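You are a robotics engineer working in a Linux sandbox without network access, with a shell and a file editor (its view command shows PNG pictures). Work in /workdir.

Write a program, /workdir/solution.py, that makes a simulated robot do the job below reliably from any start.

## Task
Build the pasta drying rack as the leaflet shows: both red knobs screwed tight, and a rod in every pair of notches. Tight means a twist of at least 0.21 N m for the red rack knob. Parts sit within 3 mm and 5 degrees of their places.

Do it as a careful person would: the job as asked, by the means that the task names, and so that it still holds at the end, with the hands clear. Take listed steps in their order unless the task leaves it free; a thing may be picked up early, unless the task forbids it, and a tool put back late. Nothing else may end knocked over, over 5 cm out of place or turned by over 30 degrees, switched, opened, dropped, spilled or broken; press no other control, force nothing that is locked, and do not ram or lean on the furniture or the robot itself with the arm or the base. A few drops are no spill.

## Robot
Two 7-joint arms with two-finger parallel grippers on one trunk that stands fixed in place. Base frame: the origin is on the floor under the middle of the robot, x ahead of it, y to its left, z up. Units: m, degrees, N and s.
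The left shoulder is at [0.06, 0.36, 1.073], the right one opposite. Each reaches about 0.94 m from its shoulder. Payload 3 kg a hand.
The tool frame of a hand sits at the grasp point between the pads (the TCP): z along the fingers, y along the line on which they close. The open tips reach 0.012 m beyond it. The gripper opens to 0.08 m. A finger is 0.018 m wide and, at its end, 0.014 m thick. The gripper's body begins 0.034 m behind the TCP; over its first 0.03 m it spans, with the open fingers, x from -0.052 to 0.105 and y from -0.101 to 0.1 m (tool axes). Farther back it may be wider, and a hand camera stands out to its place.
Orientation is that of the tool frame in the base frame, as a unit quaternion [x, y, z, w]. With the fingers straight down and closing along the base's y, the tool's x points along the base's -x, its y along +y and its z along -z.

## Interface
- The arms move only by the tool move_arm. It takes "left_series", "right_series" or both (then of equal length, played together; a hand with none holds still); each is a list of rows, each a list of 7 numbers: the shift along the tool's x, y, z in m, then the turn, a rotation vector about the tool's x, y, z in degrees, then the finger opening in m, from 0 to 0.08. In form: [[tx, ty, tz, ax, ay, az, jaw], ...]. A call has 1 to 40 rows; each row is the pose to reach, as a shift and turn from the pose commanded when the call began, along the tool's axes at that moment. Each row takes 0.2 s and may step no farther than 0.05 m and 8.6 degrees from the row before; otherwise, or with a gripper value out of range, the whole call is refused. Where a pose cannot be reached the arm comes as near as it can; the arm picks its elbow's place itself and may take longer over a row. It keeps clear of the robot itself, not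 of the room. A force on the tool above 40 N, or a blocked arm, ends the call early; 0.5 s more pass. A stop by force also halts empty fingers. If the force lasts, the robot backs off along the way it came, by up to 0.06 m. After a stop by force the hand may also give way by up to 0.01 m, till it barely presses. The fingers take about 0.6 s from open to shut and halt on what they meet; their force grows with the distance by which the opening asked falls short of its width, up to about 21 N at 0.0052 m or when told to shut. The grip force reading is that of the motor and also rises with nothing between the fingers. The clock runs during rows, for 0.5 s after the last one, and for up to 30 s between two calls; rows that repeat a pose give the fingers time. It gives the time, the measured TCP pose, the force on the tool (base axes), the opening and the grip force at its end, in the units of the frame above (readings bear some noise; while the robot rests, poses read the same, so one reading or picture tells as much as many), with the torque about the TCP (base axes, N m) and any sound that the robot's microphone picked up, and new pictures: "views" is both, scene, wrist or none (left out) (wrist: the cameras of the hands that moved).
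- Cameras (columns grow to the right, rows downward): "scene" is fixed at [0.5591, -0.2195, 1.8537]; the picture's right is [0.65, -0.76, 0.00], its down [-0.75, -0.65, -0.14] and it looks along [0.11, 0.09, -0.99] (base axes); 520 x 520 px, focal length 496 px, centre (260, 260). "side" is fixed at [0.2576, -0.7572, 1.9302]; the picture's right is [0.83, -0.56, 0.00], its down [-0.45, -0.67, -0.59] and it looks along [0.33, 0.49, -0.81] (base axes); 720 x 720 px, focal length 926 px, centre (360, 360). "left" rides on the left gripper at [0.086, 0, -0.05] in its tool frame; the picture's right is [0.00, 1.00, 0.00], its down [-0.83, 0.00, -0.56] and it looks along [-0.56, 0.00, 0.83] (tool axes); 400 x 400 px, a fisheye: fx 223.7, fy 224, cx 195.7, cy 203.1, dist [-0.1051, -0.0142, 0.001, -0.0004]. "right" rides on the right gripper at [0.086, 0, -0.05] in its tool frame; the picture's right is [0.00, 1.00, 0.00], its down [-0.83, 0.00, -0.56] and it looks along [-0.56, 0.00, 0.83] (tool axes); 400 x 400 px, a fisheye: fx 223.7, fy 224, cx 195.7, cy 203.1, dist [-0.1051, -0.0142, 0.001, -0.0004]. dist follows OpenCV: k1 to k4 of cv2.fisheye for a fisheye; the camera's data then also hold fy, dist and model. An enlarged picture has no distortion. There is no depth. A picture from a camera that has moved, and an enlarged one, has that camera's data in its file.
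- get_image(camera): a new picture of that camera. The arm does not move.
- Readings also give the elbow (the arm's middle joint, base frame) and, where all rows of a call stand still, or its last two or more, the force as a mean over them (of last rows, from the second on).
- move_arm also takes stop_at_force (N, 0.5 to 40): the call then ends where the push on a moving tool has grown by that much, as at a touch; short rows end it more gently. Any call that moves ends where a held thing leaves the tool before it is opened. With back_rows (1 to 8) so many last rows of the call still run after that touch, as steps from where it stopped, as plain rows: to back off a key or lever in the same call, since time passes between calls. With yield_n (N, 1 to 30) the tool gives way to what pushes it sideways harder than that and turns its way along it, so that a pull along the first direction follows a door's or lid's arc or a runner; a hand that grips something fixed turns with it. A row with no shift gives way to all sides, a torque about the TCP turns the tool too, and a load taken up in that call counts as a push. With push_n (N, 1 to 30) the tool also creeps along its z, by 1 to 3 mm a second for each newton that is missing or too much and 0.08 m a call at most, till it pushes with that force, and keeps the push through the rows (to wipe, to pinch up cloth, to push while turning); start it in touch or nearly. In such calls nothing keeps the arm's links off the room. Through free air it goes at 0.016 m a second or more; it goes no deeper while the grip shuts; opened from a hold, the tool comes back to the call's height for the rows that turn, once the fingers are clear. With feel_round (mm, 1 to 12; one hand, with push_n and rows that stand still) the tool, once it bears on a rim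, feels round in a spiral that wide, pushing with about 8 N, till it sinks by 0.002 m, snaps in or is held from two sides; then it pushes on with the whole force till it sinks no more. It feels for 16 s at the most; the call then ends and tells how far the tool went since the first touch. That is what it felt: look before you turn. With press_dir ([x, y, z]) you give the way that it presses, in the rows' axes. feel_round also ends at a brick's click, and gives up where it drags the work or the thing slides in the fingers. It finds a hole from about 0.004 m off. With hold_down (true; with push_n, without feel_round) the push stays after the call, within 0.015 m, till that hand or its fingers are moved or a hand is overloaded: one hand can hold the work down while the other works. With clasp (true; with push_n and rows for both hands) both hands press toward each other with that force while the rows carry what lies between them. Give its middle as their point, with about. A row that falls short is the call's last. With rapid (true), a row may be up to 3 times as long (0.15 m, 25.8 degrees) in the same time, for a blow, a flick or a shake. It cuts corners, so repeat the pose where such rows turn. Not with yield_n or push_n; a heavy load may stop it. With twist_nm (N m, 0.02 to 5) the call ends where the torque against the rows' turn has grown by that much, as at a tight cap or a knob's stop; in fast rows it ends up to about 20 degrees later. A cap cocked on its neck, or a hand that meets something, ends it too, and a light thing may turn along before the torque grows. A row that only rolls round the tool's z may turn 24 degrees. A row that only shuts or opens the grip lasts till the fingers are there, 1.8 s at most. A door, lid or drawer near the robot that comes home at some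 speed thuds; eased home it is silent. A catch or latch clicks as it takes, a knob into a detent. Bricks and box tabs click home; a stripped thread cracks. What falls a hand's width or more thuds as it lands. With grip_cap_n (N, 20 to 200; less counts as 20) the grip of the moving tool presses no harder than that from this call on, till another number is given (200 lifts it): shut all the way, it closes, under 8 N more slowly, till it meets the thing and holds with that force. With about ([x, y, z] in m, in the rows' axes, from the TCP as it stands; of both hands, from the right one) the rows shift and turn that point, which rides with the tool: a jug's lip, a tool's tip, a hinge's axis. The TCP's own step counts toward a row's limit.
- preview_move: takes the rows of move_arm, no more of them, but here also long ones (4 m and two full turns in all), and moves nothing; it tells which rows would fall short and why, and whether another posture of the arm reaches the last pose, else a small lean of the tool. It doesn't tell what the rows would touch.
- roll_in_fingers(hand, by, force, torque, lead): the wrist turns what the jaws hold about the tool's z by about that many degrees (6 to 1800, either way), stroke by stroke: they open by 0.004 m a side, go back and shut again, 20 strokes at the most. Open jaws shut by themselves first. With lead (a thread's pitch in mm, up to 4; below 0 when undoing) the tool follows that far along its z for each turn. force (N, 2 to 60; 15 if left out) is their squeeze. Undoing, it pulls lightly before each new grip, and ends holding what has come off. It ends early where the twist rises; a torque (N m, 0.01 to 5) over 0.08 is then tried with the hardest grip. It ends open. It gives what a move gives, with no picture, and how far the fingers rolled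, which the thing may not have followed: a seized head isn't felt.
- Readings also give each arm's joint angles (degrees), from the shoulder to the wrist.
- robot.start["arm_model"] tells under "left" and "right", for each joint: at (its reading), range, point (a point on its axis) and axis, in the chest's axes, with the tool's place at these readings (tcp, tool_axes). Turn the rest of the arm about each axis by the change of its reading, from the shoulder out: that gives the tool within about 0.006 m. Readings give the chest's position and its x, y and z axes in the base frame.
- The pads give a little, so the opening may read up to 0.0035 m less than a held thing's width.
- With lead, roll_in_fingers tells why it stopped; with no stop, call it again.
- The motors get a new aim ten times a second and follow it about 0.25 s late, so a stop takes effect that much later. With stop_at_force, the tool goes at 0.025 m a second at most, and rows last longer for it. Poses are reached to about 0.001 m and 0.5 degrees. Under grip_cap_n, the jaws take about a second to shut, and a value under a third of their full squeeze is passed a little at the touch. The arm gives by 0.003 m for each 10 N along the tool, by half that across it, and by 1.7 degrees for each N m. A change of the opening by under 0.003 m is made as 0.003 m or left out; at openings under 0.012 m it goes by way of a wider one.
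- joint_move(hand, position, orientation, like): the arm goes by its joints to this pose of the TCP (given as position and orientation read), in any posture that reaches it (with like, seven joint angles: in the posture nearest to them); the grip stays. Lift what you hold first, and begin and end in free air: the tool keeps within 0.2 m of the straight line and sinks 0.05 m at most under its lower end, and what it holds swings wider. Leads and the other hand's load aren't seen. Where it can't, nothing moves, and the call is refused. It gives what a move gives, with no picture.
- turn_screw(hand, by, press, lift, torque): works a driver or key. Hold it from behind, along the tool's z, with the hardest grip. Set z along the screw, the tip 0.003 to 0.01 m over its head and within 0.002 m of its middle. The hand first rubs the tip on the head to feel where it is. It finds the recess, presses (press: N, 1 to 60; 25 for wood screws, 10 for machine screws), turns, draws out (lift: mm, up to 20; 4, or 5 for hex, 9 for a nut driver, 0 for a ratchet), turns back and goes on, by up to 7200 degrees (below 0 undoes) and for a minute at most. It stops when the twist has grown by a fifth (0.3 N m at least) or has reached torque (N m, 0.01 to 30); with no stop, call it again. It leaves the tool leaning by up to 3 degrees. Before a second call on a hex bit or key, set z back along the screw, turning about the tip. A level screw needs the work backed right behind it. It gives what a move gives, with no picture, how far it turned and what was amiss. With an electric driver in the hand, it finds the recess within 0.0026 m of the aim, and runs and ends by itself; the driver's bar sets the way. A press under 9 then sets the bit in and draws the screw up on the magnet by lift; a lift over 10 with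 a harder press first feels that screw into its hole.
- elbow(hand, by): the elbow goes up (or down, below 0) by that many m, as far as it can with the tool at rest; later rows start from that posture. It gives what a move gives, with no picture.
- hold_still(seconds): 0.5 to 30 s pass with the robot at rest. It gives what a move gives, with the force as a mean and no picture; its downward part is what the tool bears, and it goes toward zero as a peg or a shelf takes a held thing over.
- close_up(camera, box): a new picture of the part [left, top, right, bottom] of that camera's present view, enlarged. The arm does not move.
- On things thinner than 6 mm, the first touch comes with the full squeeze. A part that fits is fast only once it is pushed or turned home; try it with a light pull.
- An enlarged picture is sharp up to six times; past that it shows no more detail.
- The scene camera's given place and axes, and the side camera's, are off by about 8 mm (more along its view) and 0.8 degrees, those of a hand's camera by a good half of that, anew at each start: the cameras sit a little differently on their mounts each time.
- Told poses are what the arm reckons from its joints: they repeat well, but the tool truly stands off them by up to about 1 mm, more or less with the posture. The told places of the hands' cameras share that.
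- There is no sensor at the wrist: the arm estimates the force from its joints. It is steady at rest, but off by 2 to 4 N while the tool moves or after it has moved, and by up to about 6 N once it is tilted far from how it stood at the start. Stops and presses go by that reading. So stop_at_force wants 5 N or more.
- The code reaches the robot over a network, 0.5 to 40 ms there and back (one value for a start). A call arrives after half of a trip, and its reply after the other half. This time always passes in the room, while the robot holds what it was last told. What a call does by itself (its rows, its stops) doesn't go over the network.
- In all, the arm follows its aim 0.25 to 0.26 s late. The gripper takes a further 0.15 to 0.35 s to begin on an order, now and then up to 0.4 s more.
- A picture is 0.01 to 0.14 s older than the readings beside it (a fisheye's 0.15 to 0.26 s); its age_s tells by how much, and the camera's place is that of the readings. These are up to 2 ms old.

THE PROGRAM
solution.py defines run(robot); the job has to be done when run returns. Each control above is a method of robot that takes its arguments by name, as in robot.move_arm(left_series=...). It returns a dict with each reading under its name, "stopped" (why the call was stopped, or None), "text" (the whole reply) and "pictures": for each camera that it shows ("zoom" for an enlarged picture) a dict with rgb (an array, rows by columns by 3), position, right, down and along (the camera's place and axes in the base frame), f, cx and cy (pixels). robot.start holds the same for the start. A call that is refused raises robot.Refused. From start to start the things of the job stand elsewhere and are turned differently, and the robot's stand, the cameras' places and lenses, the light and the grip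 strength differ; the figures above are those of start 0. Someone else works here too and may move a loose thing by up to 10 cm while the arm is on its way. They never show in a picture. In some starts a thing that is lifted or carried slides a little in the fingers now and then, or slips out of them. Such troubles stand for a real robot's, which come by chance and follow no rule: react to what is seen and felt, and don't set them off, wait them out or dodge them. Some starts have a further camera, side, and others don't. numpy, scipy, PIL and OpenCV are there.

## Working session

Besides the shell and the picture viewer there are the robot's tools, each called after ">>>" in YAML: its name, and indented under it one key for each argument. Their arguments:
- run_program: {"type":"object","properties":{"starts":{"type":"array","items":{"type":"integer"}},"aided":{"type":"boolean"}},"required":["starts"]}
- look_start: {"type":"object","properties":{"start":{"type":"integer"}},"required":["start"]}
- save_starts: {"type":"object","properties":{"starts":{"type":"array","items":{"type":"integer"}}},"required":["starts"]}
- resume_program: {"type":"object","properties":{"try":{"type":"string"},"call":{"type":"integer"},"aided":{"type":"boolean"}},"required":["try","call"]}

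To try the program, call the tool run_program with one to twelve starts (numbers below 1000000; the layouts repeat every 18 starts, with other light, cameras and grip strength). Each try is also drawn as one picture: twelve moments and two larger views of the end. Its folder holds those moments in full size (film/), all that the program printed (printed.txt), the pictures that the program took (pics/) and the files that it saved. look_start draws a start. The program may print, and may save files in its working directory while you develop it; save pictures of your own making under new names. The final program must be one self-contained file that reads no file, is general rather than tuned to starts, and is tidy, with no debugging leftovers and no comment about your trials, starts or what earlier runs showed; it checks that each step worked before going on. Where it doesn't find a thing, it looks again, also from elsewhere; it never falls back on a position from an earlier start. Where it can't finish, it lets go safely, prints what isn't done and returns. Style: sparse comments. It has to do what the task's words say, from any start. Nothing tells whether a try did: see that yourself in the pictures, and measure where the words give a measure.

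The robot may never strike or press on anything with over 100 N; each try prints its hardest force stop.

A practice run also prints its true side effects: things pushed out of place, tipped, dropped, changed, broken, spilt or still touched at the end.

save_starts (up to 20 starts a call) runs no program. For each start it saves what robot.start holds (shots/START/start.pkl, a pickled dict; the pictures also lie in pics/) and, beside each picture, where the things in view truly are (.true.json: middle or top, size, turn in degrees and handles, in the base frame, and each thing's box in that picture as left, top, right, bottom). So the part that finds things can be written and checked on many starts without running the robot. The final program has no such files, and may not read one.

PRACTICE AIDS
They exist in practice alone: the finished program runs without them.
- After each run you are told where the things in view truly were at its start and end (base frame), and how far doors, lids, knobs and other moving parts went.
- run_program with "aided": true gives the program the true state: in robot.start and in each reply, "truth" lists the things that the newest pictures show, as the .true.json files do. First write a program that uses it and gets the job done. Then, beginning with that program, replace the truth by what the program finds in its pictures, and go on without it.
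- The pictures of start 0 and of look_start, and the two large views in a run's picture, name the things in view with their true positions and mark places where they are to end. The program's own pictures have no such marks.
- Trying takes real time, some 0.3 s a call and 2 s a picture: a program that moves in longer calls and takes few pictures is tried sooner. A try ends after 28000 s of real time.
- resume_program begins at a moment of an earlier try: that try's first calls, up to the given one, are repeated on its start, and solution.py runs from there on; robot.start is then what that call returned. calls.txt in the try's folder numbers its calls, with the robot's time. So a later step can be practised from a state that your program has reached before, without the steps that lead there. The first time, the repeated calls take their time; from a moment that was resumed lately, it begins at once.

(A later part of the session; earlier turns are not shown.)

```bash
cd /workdir; cat src/g_job.py
```

```text
# ---------------------------------------------------------------- the job

TAPS = sorted(itertools.product(range(-3, 4), range(-2, 3)), key=lambda tap: tap[0] ** 2 + 1.8 * tap[1] ** 2)
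WIDTHS = {UPRIGHT: (0.018, 0.026), RAIL: (0.009, 0.029), KNOB: (0.018, 0.031), ROD: (0.005, 0.012)}
SLIDING = (0.004, 0.0007, 0.004, 0.7, 4, 0.7)
STEADY = (0.001, 0.0005, 0.001, 0.5, 1, 0.5)
PITCH, TIGHT = 0.001, 0.4


def squared(part):
    """A rail as it will sit between the pads, which even out a small tilt."""
    if part.shape is not RAIL:
        return part
    frame = level(part)
    roll = 90 * round(heading((inverse(frame) @ part.pose)[1:3, 1]) / 90)
    return Part(RAIL, frame @ turn(x=roll) @ shift(*-RAIL.middle))


class Job(Lookout):
    def __init__(self, robot):
        super().__init__(robot)
        self.tight, self.true, self.pushes, self.rails = set(), set(), 0, None

    def take(self, arm, part, hold):
        """Looks once more, grips the part and lifts it."""
        shape = part.shape
        arm.opening = OPENING[shape]
        self.travel(arm, hold @ shift(z=-HOVER))
        arm.rest()
        near = apply(part.pose, shape.cover)
        view = arm.look(near[np.linalg.norm(near - hold[:3, 3], axis=1) < (0.09 if shape is RAIL else 0.2)], 16)
        seen, backed = fit(part, [view], LYING, screens=self.things(part, *self.slabs))
        if backed < 0.5 or apart(seen.pose, part.pose) > 0.008:
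            raise Setback(f"the {shape.name} is not where it was")
        grasp = inverse(hold) @ squared(part).pose
        if shape is KNOB:
            hold = shift(*(seen.middle - part.middle) * (1, 1, 0)) @ hold
        else:
            hold = squared(seen).pose @ inverse(grasp)
        part.put(seen.pose)
        arm.settle(hold @ shift(z=-0.028), 0.02)
        if arm.move(hold, step=0.005, stop_at_force=10):
            raise Setback(f"the fingers met something beside the {shape.name}")
        if not WIDTHS[shape][0] < arm.grip(0) < WIDTHS[shape][1]:
            raise Setback(f"the fingers missed the {shape.name}")
        self.loose.remove(part)
        arm.load, arm.grasp = shape, grasp
        arm.move(shift(z=0.035) @ arm.tool, step=0.01)

    def check_load(self, arm, views, spread):
        """Measures how the load sits in the fingers."""
        held, backed = fit(arm.carried, views, spread, arm.tool)
        if backed < 0.5:
            raise Setback(f"the {arm.load.name} has slipped")
        arm.grasp = inverse(arm.tool) @ held.pose

    def check_target(self, arm, part, views, spread, frame=None):
        """Measures, in the same views as the load, the part that is to take it."""
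        screens = [arm.carried] + [thing for thing in self.rack if apart(thing.pose, part.pose) > 0.012]
        seen, backed = fit(part, views, spread, frame, screens)
        if backed < 0.45:
            raise Setback(f"the {part.shape.name} is not where it was")
        return seen

    def carry(self, arm, pose):
        """Takes the load to a pose and looks whether it has slid on the way."""
        for _ in range(2):
            self.travel(arm, pose @ inverse(arm.grasp))
            arm.rest()
            view = arm.look(arm.carried.corners, 16)
            self.check_load(arm, [view], SLIDING)
            if np.linalg.norm(arm.carried.corners - apply(pose, arm.load.corners), axis=1).max() < 0.005:
                break
        return view

    def release(self, arm, opening=None):
        part = arm.carried
        arm.grip(opening or OPENING[arm.load])
        arm.load = None
        self.loose.append(part)
        arm.move(arm.tool @ shift(z=-0.02), arm.drawn_in(arm.tool @ shift(z=-HOVER)), step=0.012)
        return part

    def insert(self, arm, goal, entry, pitch):
        """Lowers the load into goal; where it meets the rim, entry above goal, it taps round about."""
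        frame = turn(z=heading((goal @ inverse(arm.grasp))[:3, 0]))
        for tap in TAPS:
            aim = shift(*apply(frame, (*tap, 0)) * pitch) @ goal
            arm.bring(shift(z=entry + 0.003) @ aim)
            arm.lower(0.009, 6)
            if arm.carried.pose[2, 3] < goal[2, 3] + entry - 0.003:
                arm.lower(arm.carried.pose[2, 3] - goal[2, 3] + 0.004, 6 if arm.load is KNOB else 10)
                if arm.carried.pose[2, 3] < goal[2, 3] + 0.0025:
                    return
            arm.move(shift(z=goal[2, 3] + entry + 0.003 - arm.carried.pose[2, 3]) @ arm.tool, step=0.005)
        raise Setback(f"the {arm.load.name} does not go home")

    def set_upright(self, arm, place, goal):
        self.carry(arm, shift(z=0.04) @ goal)
        arm.bring(shift(z=0.026) @ goal)
        arm.rest()
        views = [arm.look(arm.carried.corners), arm.look(apply(goal, block((-0.012, -0.012, -0.008), (0.012, 0.012, 0.035))))]
        self.check_load(arm, views, STEADY)
        base = self.check_target(arm, self.base, views, (0.002, 0.002, 0, 0, 0, 0.4))
        self.insert(arm, base.pose @ inverse(self.base.pose) @ goal, -FOOT_Z, 0.0008)
        self.loose.remove(self.release(arm))

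    def below(self, place, shape):
        return next(other for other in PLACES if other.shape is shape and other.offset[0, 3] == place.offset[0, 3])

    def set_rail(self, arm, place, goal):
        upright = self.below(place, UPRIGHT).on(self.base)
        aside = goal[:3, 1] * np.sign(goal[:3, 1] @ (arm.shoulder - goal[:3, 3]))
        views = [self.carry(arm, shift(*0.035 * aside + 0.042 * UP) @ goal)]
        views += [arm.look(apply(arm.carried.pose, block((-0.03, -0.013, 0), (0.03, 0.013, RAIL_Z)))),
                  arm.look(apply(upright.pose, block((-0.015, -0.015, 0.13), (0.015, 0.015, STUD_Z))))]
        self.check_load(arm, views[:2], STEADY)
        seen = self.check_target(arm, upright, views[::2], (0.001, 0.001, 0.0002, 0.7, 0.7, 2), upright.pose)
        twisted = heading((inverse(upright.pose) @ seen.pose)[:3, 0])
        aim = flat(*apply(seen.pose, (0, 0, TENON_Z))[:2], goal[2, 3], heading(goal[:3, 0]) + twisted)
        arm.bring(shift(z=0.038) @ aim)
        self.insert(arm, aim, TENON_Z - RAIL_SEAT_Z, 0.0008)
        arm.move(shift(*arm.carried.pose[:3, 3]) @ turn(z=-twisted) @ shift(*-arm.carried.pose[:3, 3]) @ arm.tool, angle=2)
        self.loose.remove(self.release(arm))

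    def find_stud(self, arm, place, view):
        upright = self.below(place, UPRIGHT).on(self.base)
        rail = self.below(place, RAIL).on(self.base)
        rail = self.check_target(arm, rail, [view], (0.002, 0.002, 0.0002, 0.3, 0.3, 3))
        upright = Part(UPRIGHT, rail.pose @ turn(z=-90) @ shift(z=-RAIL_SEAT_Z))
        seen, _ = fit(upright, [view], (0.0006, 0.0006, 0, 0, 0, 3), screens=[arm.carried, rail])
        return apply(seen.pose, (0, 0, STUD_Z))

    def set_knob(self, arm, place, goal):
        self.carry(arm, shift(z=0.032) @ goal)
        view = arm.look(np.vstack([arm.carried.corners, apply(goal, ring(0.02, 0))]))
        self.check_load(arm, [view], STEADY)
        stud = self.find_stud(arm, place, view)
        self.insert(arm, flat(*stud - 0.006 * UP, heading(goal[:3, 0])), 0.006, 0.0015)
        arm.load = None
        self.filled.append(place)
        self.screw(arm, place, stud)

    def turn_knob(self, arm, axis, angle, step, press=0.0, **options):
        """Turns the hand clockwise about a vertical axis, following the thread."""
        back = inverse(arm.tool)
        rows = [shift(*axis - (press + PITCH * turned / 360) * UP) @ turn(z=-turned) @ shift(*-axis) @ arm.tool
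                for turned in np.linspace(0, angle, int(np.ceil(angle / step)) + 1)[1:]]
        return arm.play([untwist(back @ row) for row in rows], **options)

    def regrip_knob(self, arm, axis):
        """Opens the fingers, winds the wrist back and grips again."""
        arm.grip(0.038)
        start = hand_pose((*axis[:2], arm.tool[2, 3]), arm.mid_yaw(axis) + 140)
        count = int(np.ceil((140 - arm.winding(arm.tool)) / 22))
        if count > 0:
            arm.play([(0, 0, 0, 0, 0, angle) for angle in np.linspace(0, arm.winding(arm.tool) - 140, count + 1)[1:]])
        arm.settle(start)
        if not WIDTHS[KNOB][0] < arm.grip(0) < WIDTHS[KNOB][1]:
            raise Setback("the fingers missed the knob")

    def twist_felt(self, arm):
        arm.rest()
        return arm.reading("torque")[2]

    def screw(self, arm, place, axis):
        """Turns the gripped knob down stroke by stroke, and then slowly on until it is tight."""
        turned = 0
        while turned < 3600:
            before = arm.winding(arm.tool)
            met = self.turn_knob(arm, axis, min(275, before + 140), 7, 0.001 if turned < 400 else 0.0003, twist_nm=0.25)
            turned += max(20, before - arm.winding(arm.tool))
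            twists = [self.twist_felt(arm)] if met else [0]
            while 0.2 < twists[-1] < TIGHT and len(twists) < 6:
                self.turn_knob(arm, axis, 4, 2)
                twists.append(self.twist_felt(arm))
            if twists[-1] > 0.2:
                arm.grip(0.038)
                if twists[-1] - self.twist_felt(arm) > 0.3:
                    arm.move(shift(z=0.05) @ arm.tool, step=0.012)
                    return self.check_knob(arm, place)
            if twists[-1] > 0.2 or arm.winding(arm.tool) < -100:
                self.regrip_knob(arm, axis)
        raise Setback("the knob does not get tight")

    def check_knob(self, arm, place):
        """A knob that is tight has to sit down on its rail."""
        arm.rest()
        knob = place.on(self.base)
        view = arm.look(np.vstack([knob.corners, apply(knob.pose, ring(0.04, 0))]))
        rail = self.sight(self.below(place, RAIL), [view], (0.003, 0.003, 0.0002, 0.3, 0.3, 4))
        if not rail:
            raise Setback("the rail is not where it was")
        knob = Part(KNOB, rail.pose @ shift(z=RAIL_Z))
        seen, backed = fit(knob, [view], (0.0004, 0.0004, 0.003, 0, 0, 0))
        if backed < 0.5 or seen.pose[2, 3] > knob.pose[2, 3] + 0.002:
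            raise Setback("the knob does not sit on its rail")
        self.tight.add(place)

    def tighten(self, place):
        """Goes on with a knob that is already on its stud."""
        knob = place.on(self.base)
        arm = self.arms_for(knob)[0]
        arm.opening = 0.038
        self.travel(arm, hand_pose(knob.middle + 0.06 * UP, arm.mid_yaw(knob.middle) + 60))
        arm.rest()
        view = arm.look(np.vstack([knob.corners, apply(knob.pose, ring(0.04, 0.01))]))
        seen, backed = fit(Part(KNOB, shift(z=0.003) @ knob.pose), [view], (0.001, 0.001, 0.004, 0, 0, 0))
        if backed < 0.5:
            raise Setback("the knob is not on its stud")
        axis = apply(seen.pose, (0, 0, 0.017))
        if arm.move(hand_pose(axis, arm.mid_yaw(axis) + 60), step=0.005, stop_at_force=8):
            raise Setback("the fingers met something beside the knob")
        self.regrip_knob(arm, axis)
        self.screw(arm, place, axis)

    def square(self, place):
        """Turns a rail, which the tightening has twisted along, back across the base."""
        rail = place.on(self.base)
        things = [thing for thing in self.things() if apart(thing.pose, rail.pose) > 0.001]
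        options = [(self.strain(arm, hold, OPENING[RAIL], things, rail) + effort, arm, hold) for arm in self.arms
                   for along, effort in [(-0.069, 0), (0.069, 0), (-0.043, 0.5), (0.043, 0.5)] for spin in (0, 180)
                   for hold in [rail.pose @ hand_pose((along, 0, RAIL_Z), spin)]]
        strain, arm, hold = min(options, key=lambda option: option[0])
        grasp, aim = inverse(rail.pose) @ hold, 0.0
        for number in range(5):
            seen = self.sight(place, [self.rack_view(arm)], (0.002, 0.002, 0.0005, 0.5, 0.5, 4))
            if not seen:
                raise Setback("the rail is not where it was")
            error = wrap(heading(seen.pose[:3, 0]) - heading(place.on(self.base).pose[:3, 0]), 180)
            if abs(error) < 0.5 + 0.2 * number or strain == np.inf or number == 4:
                break
            aim = np.clip(aim - error, -3, 3) if number else 0.0
            arm.opening = OPENING[RAIL]
            self.travel(arm, shift(z=0.04) @ seen.pose @ grasp)
            if arm.move(seen.pose @ grasp, step=0.005, stop_at_force=8):
                raise Setback("the fingers met something beside the rail")
            arm.grip(0)
            arm.move(seen.pose @ turn(z=aim - error) @ grasp, step=0.002, angle=1.5, stop_at_force=12)
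            arm.grip(OPENING[RAIL])
            arm.move(shift(z=0.04) @ arm.tool, step=0.012)
        self.true.add(place)

    def measure_rails(self, arm):
        view = self.rack_view(arm)
        self.rails = [self.sight(place, [view]) for place in PLACES if place.shape is RAIL]
        if not all(self.rails):
            raise Setback("a rail is not where it was")
        return view

    def notches(self, place):
        """The pose of a rod that lies in this place's notches, as the rails were last seen."""
        one, other = (apply(rail.pose, (place.offset[1, 3], 0, ROD_Z)) for rail in self.rails)
        return flat(*(one + other) / 2, heading(other - one)) @ turn(y=90)

    def set_rod(self, arm, place, goal):
        goal = self.notches(place) @ inverse(place.on(self.base).pose) @ goal
        view = self.carry(arm, shift(z=0.022) @ goal)
        rail = min(self.rails, key=lambda one: np.linalg.norm(one.middle - view.eye))
        notch = apply(rail.pose, (place.offset[1, 3], 0, ROD_Z))
        views = [view, arm.look(notch + block((-0.025, -0.025, -0.01), (0.025, 0.025, 0.03)))]
        self.check_load(arm, views, STEADY)
        seen = self.check_target(arm, rail, views, (0.0015, 0.0015, 0.001, 0.3, 0.3, 0.3), shift(*notch))
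        goal = shift(*apply(seen.pose, (place.offset[1, 3], 0, ROD_Z)) - notch) @ goal
        arm.bring(shift(z=0.012) @ goal)
        arm.lower(0.012, 6)
        rod = self.release(arm)
        view, ideal = self.measure_rails(arm), Part(ROD, self.notches(place))
        seen, backed = fit(Part(ROD, self.notches(place)), [view], (0.002, 0.002, 0.0005, 0.3, 0.3, 1), screens=self.rack)
        ends = apply(inverse(level(ideal)) @ level(seen), [(-HOLE_X, 0, 0), (HOLE_X, 0, 0)])
        if backed < 0.45 or np.abs(ends[:, 1]).max() > 0.0025 or abs(ends[:, 0].mean()) > 0.003:
            raise Setback("a rod missed its notches")
        self.loose.remove(rod)

    def mount(self, place):
        """Fills a place with the handiest loose part; tells whether there was one."""
        parts = [part for part in self.loose if part.shape is place.shape]
        for part in sorted(parts, key=lambda one: (-round(one.middle[2] / 0.03), one.middle[0])):
            plan = self.plan_mounting(part, place)
            if plan:
                arm, hold, goal = plan
                if place.shape is ROD and not self.rails:
                    self.measure_rails(arm)
                self.take(arm, part, hold)
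                {UPRIGHT: self.set_upright, RAIL: self.set_rail, KNOB: self.set_knob, ROD: self.set_rod}[part.shape](
                    arm, place, goal)
                if place not in self.filled:
                    self.filled.append(place)
                return True
        return False

    def put_down(self, arm, pose):
        self.carry(arm, shift(z=0.035) @ pose)
        tool = pose @ inverse(arm.grasp)
        height = min(Part(arm.load, pose).lowest + 0.001, arm.body(tool, OPENING[arm.load])[:, 2].min() - 0.0015) - self.table
        arm.move(shift(z=0.008 - height) @ tool, step=0.01)
        arm.lower(0.008, 6)
        return self.release(arm)

    def set_aside(self, part):
        """Takes a part to a bare spot, turning a knob over on the way; tells whether there was a way to."""
        plan = None if part.shape is UPRIGHT and part.tilt < 45 else self.plan_set_down(part)
        if plan:
            arm, hold, pose = plan
            self.take(arm, part, hold)
            part = self.put_down(arm, pose)
            if part.shape in (RAIL, KNOB):
                self.examine(part)
        return bool(plan)

    def tip(self, rail):
        """Tips a rail over one of its long edges, toward its foot; tells whether there was room to."""
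        on_side = rail.tilt < 135
        half, height = (RAIL_Z / 2, 2 * RAIL.high[1]) if on_side else (RAIL.high[1], RAIL_Z)
        pivot = flat(*rail.middle[:2], self.table, heading(rail.pose[:3, 2 if on_side else 1])) @ shift(x=-half)
        fallen = resting(RAIL, rail.pose, *apply(pivot, (-height, 0, 0))[:2], self.table)
        things, swept = self.things(rail), apply(fallen.pose, RAIL.cover)
        if rail.lowest > self.table + 0.005 or min(thing.distance(swept).min() for thing in things) < 0.006:
            return False
        edge = [apply(turn(y=-angle), (2 * half, 0, height)) + (0.009, 0, 0.006) for angle in range(0, 65, 5)]
        options = [(max(self.strain(arm, pose, 0.016, things, rail) for pose in (poses[0], poses[-1])), arm, poses)
                   for arm in self.arms for yaw in (0, 180)
                   for poses in [[pivot @ hand_pose(point, yaw) for point in [edge[0] + (0.007, 0, 0), *edge]]]]
        strain, arm, poses = min(options, key=lambda option: option[0])
        if strain == np.inf or self.ground_at(fallen.middle[None])[0] < 0.015:
            return False
        arm.opening = 0.016
        self.travel(arm, shift(z=0.03) @ poses[0])
        if arm.move(poses[0], step=0.005, stop_at_force=8) or arm.move(*poses[1:], stop_at_force=12):
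            raise Setback("the rail does not tip")
        arm.move(shift(z=0.05) @ arm.tool)
        rail.put(resting(RAIL, rail.pose, *apply(pivot, (-height / 2, 0, 0))[:2], self.table).pose)
        self.examine(rail)
        return True

    def pushing_hands(self, spot):
        """Ways to put both open fingers against the base at a spot, as (effort, arm, tool pose in the base's frame)."""
        finger = FINGER_POINTS + (0, 0.04, 0)
        for yaw, lean, roll in itertools.product((0, 180), (0, -10, 10, -20, 20, -30), (0, 8, -8)):
            hand = hand_pose((0, 0, 0), yaw, lean, roll)
            fingers = apply(hand, np.vstack([finger, finger * (1, -1, 1)]))
            z = BASE.low[2] + 0.005 - fingers[:, 2].min()
            effort = abs(lean) / 20 + abs(roll) / 8 + 20 * max(0, -hand[0, 2])
            hand = spot @ shift(-fingers[fingers[:, 2] + z < 0.003, 0].max(), 0, z) @ hand
            for arm in self.arms:
                yield effort + 4 * max(0, 1 - arm.slack(self.base.pose @ hand) / 0.04), arm, hand

    def plan_push(self, planner):
        """The arm, its pose in the base's frame and its way for the most useful push that can be done, or None."""
        things, before = self.things(self.base), self.base.pose
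        for push in planner.first_pushes()[:80]:
            spot, steps = planner.motion(*push)
            for _, arm, hand in sorted(self.pushing_hands(spot), key=lambda option: option[0]):
                # Fingers that lean over the base would wedge it against the table, unless they rise as they push.
                overhang = -hand[:3, 2] @ spot[:3, 0]
                way = steps[:4] if overhang > 0.05 else steps
                poses = [before @ shift(*-0.007 * spot[:3, 0]) @ hand, before @ hand]
                poses += [shift(z=min(0.003, 0.009 * max(0, overhang)) * (i + 1)) @ before @ step @ hand
                          for i, step in enumerate(way)]
                if abs(arm.winding(poses[0]) - arm.winding(poses[-1])) < 90 and all(
                        self.strain(arm, pose, 0.08, things, Part(BASE, base)) < 4.5
                        for pose, base in [(poses[0], before), (poses[-1], before @ way[-1])]):
                    return arm, hand, spot, poses, 0.002 if overhang > 0.05 else 0.004
        return None

    def push_base(self):
        """Gives the base one push toward where it is handy; tells whether there was a useful one."""
        planner = PushPlanner(self)
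        plan = planner.shortfall(*planner.start) > 0 and self.plan_push(planner)
        if plan:
            arm, hand, spot, poses, pace = plan
            self.pushes, arm.opening, self.rails = self.pushes + 1, 0.08, None
            self.travel(arm, poses[0] @ shift(z=-0.05))
            if arm.move(poses[0], step=0.005, stop_at_force=10):
                raise Setback("the fingers met something beside the base")
            arm.move(*poses[1:], step=pace, angle=400 * pace, stop_at_force=22)
            pushed = arm.tool @ inverse(hand)
            self.base = Part(BASE, flat(*pushed[:2, 3], self.base.pose[2, 3], heading(pushed[:3, 0])))
            clear = shift(*-0.006 * (self.base.pose @ spot)[:3, 0]) @ arm.tool
            arm.move(clear, arm.drawn_in(clear @ shift(z=-0.06)), step=0.015)
            self.measure_base(0.01, arm)
        return bool(plan)

    def crowded(self, part):
        """Whether the rack will be in the way of the hand that takes this part."""
        things = self.things(part) + [place.on(self.base) for place in PLACES[:6] if place not in self.filled]

        def ease(obstacles):
            return min(effort + self.strain(self.left, hold, OPENING[part.shape], obstacles, part)
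                       for effort, hold in holds(part, middle_only=True))

        return ease(things) > ease(self.things(part)) + 2.5

    def advance(self):
        """Does the next step; tells whether there was one."""
        for part in self.loose:
            if part.shape in (RAIL, KNOB) and part.tilt > 40 and (part.shape is RAIL and self.tip(part) or self.set_aside(part)):
                return True
        if self.pushes < 14 and len(self.filled) < len(PLACES) and self.push_base():
            return True
        for part in self.loose:
            if part.shape in (RAIL, KNOB) and not self.filled and self.crowded(part) and self.set_aside(part):
                return True
        for place in self.filled:
            if place.shape is KNOB and place not in self.tight:
                self.tighten(place)
                return True
        for shape, arm in (UPRIGHT, self.left), (RAIL, self.left), (KNOB, self.left), (ROD, self.right):
            empty = [place for place in PLACES if place.shape is shape and place not in self.filled]
            askew = [place for place in self.filled if place.shape is RAIL and place not in self.true]
            if shape is ROD and askew:
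                self.square(askew[0])
                return True
            if empty:
                away = np.sign(self.base.pose[:3, 1] @ (self.base.middle - arm.shoulder))
                place = max(empty, key=lambda one: (away * one.offset[1, 3], apart(one.on(self.base).pose, arm.home)))
                if self.mount(place) or any(self.set_aside(part) for part in self.loose if part.shape is shape):
                    return True
                raise Setback(f"no {shape.name} can be taken" if not self.missing(shape) else f"a {shape.name} was not found")
        return False

    def let_go(self):
        """Frees both hands, setting down what they carry."""
        for arm in self.arms:
            if arm.load and arm.gap < WIDTHS[arm.load][0]:
                arm.load = None
            if arm.load:
                arm.move(arm.drawn_in(shift(z=0.035) @ arm.tool), step=0.01)
                held, things = arm.carried, self.things() + [place.on(self.base) for place in PLACES]
                spots = self.free_spots(arm, held, things)
                for _, pose in self.set_downs(arm, arm.load, arm.grasp, arm.tool, spots, things):
                    if self.strain(arm, pose @ inverse(arm.grasp), OPENING[arm.load], things) < np.inf:
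                        self.put_down(arm, pose)
                        break
            elif arm.tool[2, 3] < arm.home[2, 3] - 0.05:
                arm.grip(min(0.08, max(0.015, arm.gap + 0.01 * (arm.opening == 0))))
                arm.move(arm.drawn_in(arm.tool @ shift(z=-0.04)), step=0.01)

    def park(self):
        for arm in self.arms:
            self.travel(arm, arm.home)

    def undone(self):
        empty = [place.shape.name for place in PLACES if place not in self.filled]
        report = [f"{empty.count(name)} x {name} not in place" for name in dict.fromkeys(empty)]
        return report + ["a knob is not tight" for place in self.filled if place.shape is KNOB and place not in self.tight]

    def build(self):
        for arm in self.arms:
            arm.move(arm.drawn_in(shift(z=max(0, arm.home[2, 3] - arm.tool[2, 3])) @ arm.tool))
        for _ in range(12):
            try:
                self.let_go()
                self.review()
                for _ in range(60):
                    if not self.advance():
                        self.inspect_rack()
                        if not self.undone():
                            return
            except Setback as setback:
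                print(f"setback: {setback}")
                self.doubt, self.rails = self.doubt + 0.3, None
                self.tight &= set(self.filled)


def run(robot):
    job = Job(robot)
    job.build()
    for step in job.let_go, job.park:
        try:
            step()
        except Setback as setback:
            print(f"setback: {setback}")
    print("not done: " + "; ".join(job.undone()) if job.undone() else "the rack is built")
```

```bash
cd /workdir; cat src/e_plan.py
```

```text
# ---------------------------------------------------------------- planning

HOVER = 0.07
OPENING = {UPRIGHT: 0.036, RAIL: 0.036, KNOB: 0.039, ROD: 0.015}
FITTINGS = {UPRIGHT: [turn(z=spin) for spin in range(0, 360, 90)],
            RAIL: [turn(z=spin) for spin in (0, 180)],
            KNOB: [turn(z=spin) for spin in range(0, 360, 15)],
            ROD: [turn(x=flip) @ turn(z=spin) for flip in (0, 180) for spin in np.arange(0, 360, 7.5)]}


def holds(part, middle_only=False):
    """Ways to take a part, as (effort, tool pose)."""
    if part.shape is UPRIGHT:
        for spin, lean in itertools.product(range(0, 360, 90), (20, 10, 30, 0, 45)):
            yield abs(lean - 20) / 20, part.pose @ turn(z=spin) @ hand_pose((-0.006 * (lean > 40), 0, 0.146), 0, lean)
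    elif part.shape is RAIL:
        frame = level(part)
        top = apply(inverse(frame), part.corners)[:, 2].max()
        spots = [0.0] if middle_only else [0.0, -0.043, 0.043]
        for spin, lean, along, rise in itertools.product((0, 180), (8, 0, -12, -25), spots, (-0.001, 0.002, 0.005)):
            yield (abs(lean - 8) / 25 + 25 * abs(along) + 200 * (rise + 0.001),
                   frame @ hand_pose((along, 0, top + rise), spin, lean))
    elif part.shape is ROD:
        for spin, lean, along, roll in itertools.product((0, 180), (0, -12), (0.035, 0, -0.03), np.arange(-3, 4) * 7.5):
            yield (abs(lean) / 15 + 10 * abs(along - 0.035) + abs(roll) / 40,
                   level(part) @ turn(z=spin) @ turn(x=roll) @ hand_pose((along, 0, 0.005), 0, lean))
    else:
        lying = 45 < part.tilt < 135
        yaws = heading(part.pose[:3, 2]) + np.arange(0, 360, 90) if lying else np.arange(0, 360, 15)
        leans = [0] if middle_only else [0, 25, -25, -47]
        for yaw, lean, height in itertools.product(yaws, leans, (0.017, 0.021, 0.025)):
            point = [*apply(part.pose, (0, 0, 0.013))[:2], part.lowest + height + 0.0005 * bool(lean)]
            yield abs(lean) / 100 + 200 * (height - 0.017), hand_pose(point, yaw, lean)


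def landing(knob):
    """The effort still to come when a knob is let go in this attitude."""
    return knob.tilt / 50 if knob.tilt < 25 else 3 if 75 < knob.tilt < 112 else 6 if knob.tilt > 170 else np.inf


class Bench:
    """The robot and what it knows about the table."""

    def __init__(self, robot):
        self.robot, self.readings = robot, robot.start
        self.arms = self.left, self.right = Arm(self, "left"), Arm(self, "right")
        self.table = self.base = self.board = self.tray = self.ground = self.brink = None
        self.loose, self.filled, self.doubt = [], [], 0

    def call(self, name, **arguments):
        try:
            reply = getattr(self.robot, name)(**arguments)
        except self.robot.Refused as refusal:
            raise Setback(f"{name} was refused: {refusal}") from None
        if "left_position" in reply:
            self.readings = reply
        return reply

    @property
    def slabs(self):
        return [slab for slab in (self.base, self.board, self.tray) if slab]

    @property
    def rack(self):
        return [place.on(self.base) for place in self.filled]

    def things(self, *without):
        return [thing for thing in self.slabs + self.rack + self.loose if thing not in without]

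    def floor(self, x, y):
        """The height of what a thing at (x, y) would lie on."""
        return max((slab.pose[2, 3] for slab in self.slabs if slab.distance(np.array([[x, y, slab.middle[2]]]))[0] < 0),
                   default=self.table)

    def room(self, points, things, radii=0.0):
        """The least distance of points from the table and from things, up to 0.025 m."""
        low, high = points.min(axis=0) - np.max(radii) - 0.025, points.max(axis=0) + np.max(radii) + 0.025
        near = [thing for thing in things if (thing.low < high).all() and (thing.high > low).all()]
        gaps = [points[:, 2] - (self.table or 0.0)] + [thing.distance(points, radii + 0.025) for thing in near]
        return min(0.025, (np.min(gaps, axis=0) - radii).min())

    def strain(self, arm, tool, opening, things, between=None):
        """How cramped it is to work at this pose and leave it again; between is the part between the fingers."""
        if slant(tool) > 49 or not arm.reaches(tool, 0.01):
            return np.inf
        poses = [tool, tool @ shift(z=-HOVER / 3), tool @ shift(z=-HOVER), shift(z=0.04) @ tool]
        slack, cost = min(map(arm.slack, poses)), 0.0
        if slack < 0.004:
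            return np.inf
        fingers = 2 * len(FINGER_POINTS)
        for pose in poses:
            body = arm.body(pose, opening)
            tips, hand = self.room(body[:fingers], things), self.room(body[fingers:], things, BODY_RADII[fingers:])
            own = self.room(body[fingers:], [between], BODY_RADII[fingers:]) if between else np.inf
            if tips < 0 or min(hand, own) < 0.002:
                return np.inf
            cost = max(cost, 3 * max(0, 1 - tips / 0.004) ** 2 + 3 * max(0, 1 - min(hand, own + 0.01) / 0.015) ** 2)
        return cost + 2 * max(0, 1 - slack / 0.025) ** 2 + (arm.winding(tool) / 180) ** 4 + self.doubt * RANDOM.random()

    def choose(self, part, options, goals, arms, things=None):
        """The easiest (arm, tool pose at the part, pose to bring it to), or None.

        goals(arm, grasp) lists (effort, pose of the part) by rising effort.
        """
        things, opening = self.things(part) if things is None else things, OPENING[part.shape]
        picks = [(effort + 3 * rank + self.strain(arm, hold, opening, things, part), arm, hold)
                 for effort, hold in options for rank, arm in enumerate(arms)]
        best, choice, known = np.inf, None, {}
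        for cost, arm, hold in sorted(picks, key=lambda pick: pick[0]):
            if cost >= best:
                break
            grasp = inverse(hold) @ part.pose
            for effort, pose in goals(arm, grasp):
                if cost + effort >= best:
                    break
                tool = pose @ inverse(grasp)
                key = arm.side, (tool.round(3) + 0.0).tobytes()
                if key not in known:
                    known[key] = self.strain(arm, tool, opening, things, Part(part.shape, pose))
                if cost + effort + known[key] < best:
                    best, choice = cost + effort + known[key], (arm, hold, pose)
        return choice

    def arms_for(self, part):
        return sorted(self.arms, key=lambda arm: np.linalg.norm(part.middle - arm.shoulder))

    def plan_mounting(self, part, place):
        seat = place.on(self.base).pose
        drops = (0.001, 0.003, 0.005) if part.shape is ROD else (0.0,)

        def goals(arm, grasp):
            poses = [(slant(seat @ fitting @ inverse(grasp)), seat @ fitting) for fitting in FITTINGS[part.shape]]
            return sorted((((tilt / 45) ** 2 + 200 * drop, shift(z=drop) @ pose) for tilt, pose in poses for drop in drops
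                           if tilt < 49), key=lambda goal: goal[0])

        return self.choose(part, holds(part, middle_only=True), goals, self.arms_for(part))

    def free_spots(self, arm, part, things):
        """Bare spots on the table as (effort, x, y), well away from the rack and handy for the part's usual arm."""
        usual = self.right if part.shape is ROD else self.left
        spots = GRID[::12, ::12][self.ground[::12, ::12] > 0.035]
        points = np.c_[spots, np.full(len(spots), self.table + 0.008)]
        free = np.min([thing.distance(points) for thing in things] + [self.ground_at(points)], axis=0)
        ranges = [np.linalg.norm(spots - one.shoulder[:2], axis=1) for one in (arm, usual)]
        effort = (25 * (0.075 - free).clip(0) + 10 * (np.abs(ranges[1] - 0.67) - 0.04).clip(0)
                  + 5 * (0.35 - np.linalg.norm(spots - self.base.middle[:2], axis=1)).clip(0))
        order = [i for i in np.argsort(effort) if free[i] > 0.035 and ranges[0][i] < 0.8]
        return [(effort[i], *spots[i]) for i in order[:30]]

    def ground_at(self, points):
        return sample(self.ground, (points[None, :, 1::-1] - GRID[0, 0, ::-1]) / CELL)[0]

    def set_downs(self, arm, shape, grasp, tool, spots, things):
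        """Ways to set a part down on one of these spots, as (effort, pose) by rising effort; a knob may be turned over."""
        attitudes = []
        for change in (0, -25, 25, -47, 47, -72, 72) if shape is KNOB else (0,):
            hand = tool @ turn(y=change)
            part = Part(shape, hand @ grasp)
            effort = landing(part) if shape is KNOB else 0
            if slant(hand) < 49 and effort < np.inf:
                sunk = part.lowest - arm.body(hand, OPENING[shape])[:, 2].min()
                for pose in (turn(z=yaw) @ part.pose for yaw in range(0, 360, 20)):
                    facing_away = 1 + pose[0, 2] if shape is KNOB and part.tilt > 45 else 0
                    attitudes.append((effort + facing_away, pose, max(0, sunk + 0.002)))
        for (effort, attitude, rise), (extra, x, y) in sorted(itertools.product(attitudes, spots),
                                                              key=lambda pair: pair[0][0] + pair[1][0]):
            part = resting(shape, attitude, x, y, self.table + rise)
            if arm.reaches(part.pose @ inverse(grasp), 0.02):
                points = apply(part.pose, shape.cover)
                if self.ground_at(points).min() > 0.015 and min(
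                        thing.distance(points).min() for thing in things) > (0.035 if shape is RAIL else 0.02):
                    yield effort + extra, part.pose

    def plan_set_down(self, part):
        things = self.things(part) + [place.on(self.base) for place in PLACES if place not in self.filled]
        spots = {arm: self.free_spots(arm, part, things) for arm in self.arms}

        def goals(arm, grasp):
            return self.set_downs(arm, part.shape, grasp, part.pose @ inverse(grasp), spots[arm], things)

        return self.choose(part, holds(part), goals, self.arms_for(part))

    def headroom(self, arm, tool, things):
        room = self.room(arm.body(tool, arm.opening or arm.gap), things, BODY_RADII)
        return min(room, self.room(apply(tool @ arm.grasp, arm.load.cover), things)) if arm.load else room

    def route(self, arm, goal):
        """Poses that lead to goal over or round whatever is in the way."""
        start, things = arm.tool, self.things()
        ends = [(pose, self.headroom(arm, pose, things) - 0.002) for pose in (start, goal)]

        def passable(row):
            wanted = min(0.02, *(room + 0.15 * np.hypot(*(row - pose)[:2, 3]) for pose, room in ends))
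            return arm.slack(row) > min(0.003, arm.slack(start)) and self.headroom(arm, row, things) > wanted

        low = min(start[2, 3], goal[2, 3])
        for rise, inward in sorted(itertools.product(np.arange(0, 0.43, 0.035), (0, 0.08, 0.2)), key=sum):
            first, last = (shift(z=max(0, low + rise - pose[2, 3])) @ pose for pose in (start, goal))
            vias = [arm.drawn_in(first), arm.drawn_in(first, inward), arm.drawn_in(last, inward), arm.drawn_in(last)]
            poses = [start, *vias, goal] if rise or inward else [start, goal]
            poses = [pose for before, pose in itertools.pairwise(poses) if not np.allclose(before, pose)] or [goal]
            rows = arm.path([start, *poses], 0.015, 6)
            if all(passable(rows[i]) for i in RANDOM.permutation(len(rows))):
                return poses
        raise Setback(f"no clear way for the {arm.side} hand")

    def travel(self, arm, goal):
        """Goes to goal, with the other hand parked."""
        for other in self.arms:
            if other is not arm and apart(other.tool, other.home) > 0.02:
                other.move(*self.route(other, other.home), step=0.04)
        arm.move(*self.route(arm, goal), step=0.04)

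    def viewpoint(self, arm, part, distance, leans=(0, -17, -34)):
        """A tool pose from which the camera has a good view of a part."""
        things, now = self.things(part), arm.coordinates(arm.tool)
        points = apply(part.pose, part.shape.points[::max(1, len(part.shape.points) // 40)])
        best, choice = np.inf, None
        for more, (rank, lean), yaw in itertools.product((0, 0.07, 0.14), enumerate(leans), range(0, 360, 30)):
            tool = arm.vantage(part.middle, distance + more, yaw, lean)
            cost = 0.4 * rank + 10 * more + abs(arm.coordinates(tool)[6] - now[6]) / 250 + self.doubt * RANDOM.random()
            if cost < best and arm.reaches(tool, 0.015) and self.headroom(arm, tool, self.things()) > 0.022:
                eye = (tool @ arm.mount)[:3, 3]
                cost += 6 * np.any([thing.hides(eye, points) for thing in things], axis=0).mean()
                if cost < best:
                    best, choice = cost, tool
        if choice is None:
            raise Setback(f"no view of the {part.shape.name}")
        return choice


def push_ways():
    """Two-finger pushes in the base's frame, as complex numbers: hand's spot, inward normal, shifts, turns."""
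    ways, lengths = [], 0.015 * np.arange(1, 11)
    for normal in (1, -1, 1j, -1j):
        depth, spots = (0.12, [(0, -0.02), (0, 0), (0, 0.02)]) if normal.real else (
            0.07, [(-0.05, -0.07), (-0.025, -0.035), (0, 0), (0.025, 0.035), (0.05, 0.07)])
        for (along, lever), force in itertools.product(spots, np.exp(1j * np.radians([-20, 0, 20]))):
            rate = -(depth * force.imag + lever * force.real) / 0.018 + 1e-6
            turns = np.exp(1j * rate * lengths)
            ways.append((normal * (1j * along - depth), normal, normal * force * (turns - 1) / (1j * rate), turns))
    return map(np.array, zip(*ways))


class PushPlanner:
    """Finds pushes that bring the rack's base to where both hands can work on it."""

    SPOTS, NORMALS, SHIFTS, TURNS = push_ways()
    RIM = np.array([complex(x, y) for x, y, _ in skin((-0.118, -0.068, 0), (0.118, 0.068, 0), 0.035)
                    if abs(x) > 0.11 or abs(y) > 0.06])

    def __init__(self, bench):
        self.left, self.right = (complex(*arm.shoulder[:2]) for arm in bench.arms)
        self.bench, self.brink, self.low, self.tall = bench, bench.brink, None, None
        self.start = complex(*bench.base.pose[:2, 3]), complex(*bench.base.pose[:2, 0])

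    def distances(self, height):
        """For each cell, the distance of the nearest thing from a point at this height or above."""
        points = np.c_[GRID.reshape(-1, 2), np.full(GRID.size // 2, self.bench.table + height)]
        gaps = [thing.distance(np.c_[points[:, :2], points[:, 2].clip(thing.middle[2])], 0.12)
                for thing in self.bench.slabs[1:] + self.bench.loose]
        return np.min(gaps, axis=0).reshape(GRID.shape[:2])

    @staticmethod
    def at(plan, spots):
        spots = (spots - complex(*GRID[0, 0])) / CELL
        return plan[np.rint(spots.real).astype(int).clip(0, plan.shape[0] - 1),
                    np.rint(spots.imag).astype(int).clip(0, plan.shape[1] - 1)]

    def rim(self, middle, way):
        return middle[..., None] + way[..., None] * self.RIM

    def shortfall(self, middle, way, spare=0.0):
        """By how much holes or rods lie out of reach, or the base stands over the table's edge."""
        middle, way = np.asarray(middle), np.asarray(way)
        total = (spare - 0.008 - self.at(self.brink, self.rim(middle, way)).min(axis=-1)).clip(0)
        for side in (-1, 1):
            rod = middle + side * NOTCH_X[-1] * 1j * way - self.right
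            total = total + (np.abs(middle + side * HOLE_X * way - self.left) - 0.78 + spare).clip(0)
            total = total + (np.abs(rod) - 0.8 - 0.095 * np.abs((rod / way).imag) / np.abs(rod) + spare).clip(0)
        return total

    def successors(self, middle, way):
        """All states one push away, of shape (states, ways, lengths), and which of them are safe to get to."""
        before, was = middle[:, None, None], way[:, None, None]
        middles = np.concatenate([np.broadcast_to(before, (len(middle), len(self.SPOTS), 1)), before + was * self.SHIFTS], 2)
        ways = was * np.c_[np.ones(len(self.SPOTS)), self.TURNS]
        normal = ways * self.NORMALS[:, None]
        hand = middles + ways * self.SPOTS[:, None] - 0.012 * normal
        safe = np.ones(middles.shape, bool)
        for plan, wanted in (self.low, 0.012), (self.brink, -0.025):
            gaps = self.at(plan, self.rim(middles, ways)).min(axis=3)
            safe &= gaps > np.minimum(wanted, gaps[..., :1] - 0.002)
        for plan, along, wanted in [(self.low, 0.047, 0.02), (self.tall, 0.07, 0.055)]:
            for side in (-1, 1):
                safe &= self.at(plan, hand + side * along * 1j * normal) > wanted
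        reached = []
        for shoulder in self.left, self.right:
            way = (hand - shoulder) / normal
            gain = np.hypot(0.055 * way.real, 0.02 * way.imag) / np.abs(way)
            reached.append(np.logical_and.accumulate(np.abs(way) < 0.79 + gain, axis=2))
        safe = np.logical_and.accumulate(safe, axis=2) & np.any(reached, axis=0)
        return middles[..., 1:], ways[..., 1:], safe[..., 1:]

    def first_pushes(self):
        """Pushes to begin with, as (way, length), the most promising first."""
        self.low, self.tall = self.distances(0.003), self.distances(0.12)
        middle, way = (np.array([value]) for value in self.start)
        effort, first, worth = np.zeros(1), None, {}
        for _ in range(7):
            middles, ways, safe = self.successors(middle, way)
            state, push, length = np.nonzero(safe)
            middle, way, effort = middles[safe], ways[safe], effort[state] + 1 + 0.05 * length
            first = np.c_[push, length] if first is None else first[state]
            lacking = self.shortfall(middle, way, 0.008)
            score = effort + 300 * lacking
            order = np.argsort(score)
            for index in order[:300]:
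                worth[tuple(first[index])] = min(score[index], worth.get(tuple(first[index]), np.inf))
            if not len(order) or lacking[order[0]] == 0:
                break
            cells = np.c_[middle.real / 0.012, middle.imag / 0.02, np.angle(way) / 0.1].round()[order]
            keep = order[np.sort(np.unique(cells, axis=0, return_index=True)[1])[:500]]
            middle, way, effort, first = middle[keep], way[keep], effort[keep], first[keep]
        staying = 300 * self.shortfall(*self.start, 0.008)
        return [push for push in sorted(worth, key=worth.get) if worth[push] < staying]

    def motion(self, push, length):
        """The spot to push at (x points inward) and the base's poses on the way, in the base's frame."""
        spot = flat(self.SPOTS[push].real, self.SPOTS[push].imag, 0, np.angle(self.NORMALS[push], deg=True))
        steps = zip(self.SHIFTS[push, :length + 1], self.TURNS[push])
        return spot, [flat(step.real, step.imag, 0, np.angle(way, deg=True)) for step, way in steps]
```

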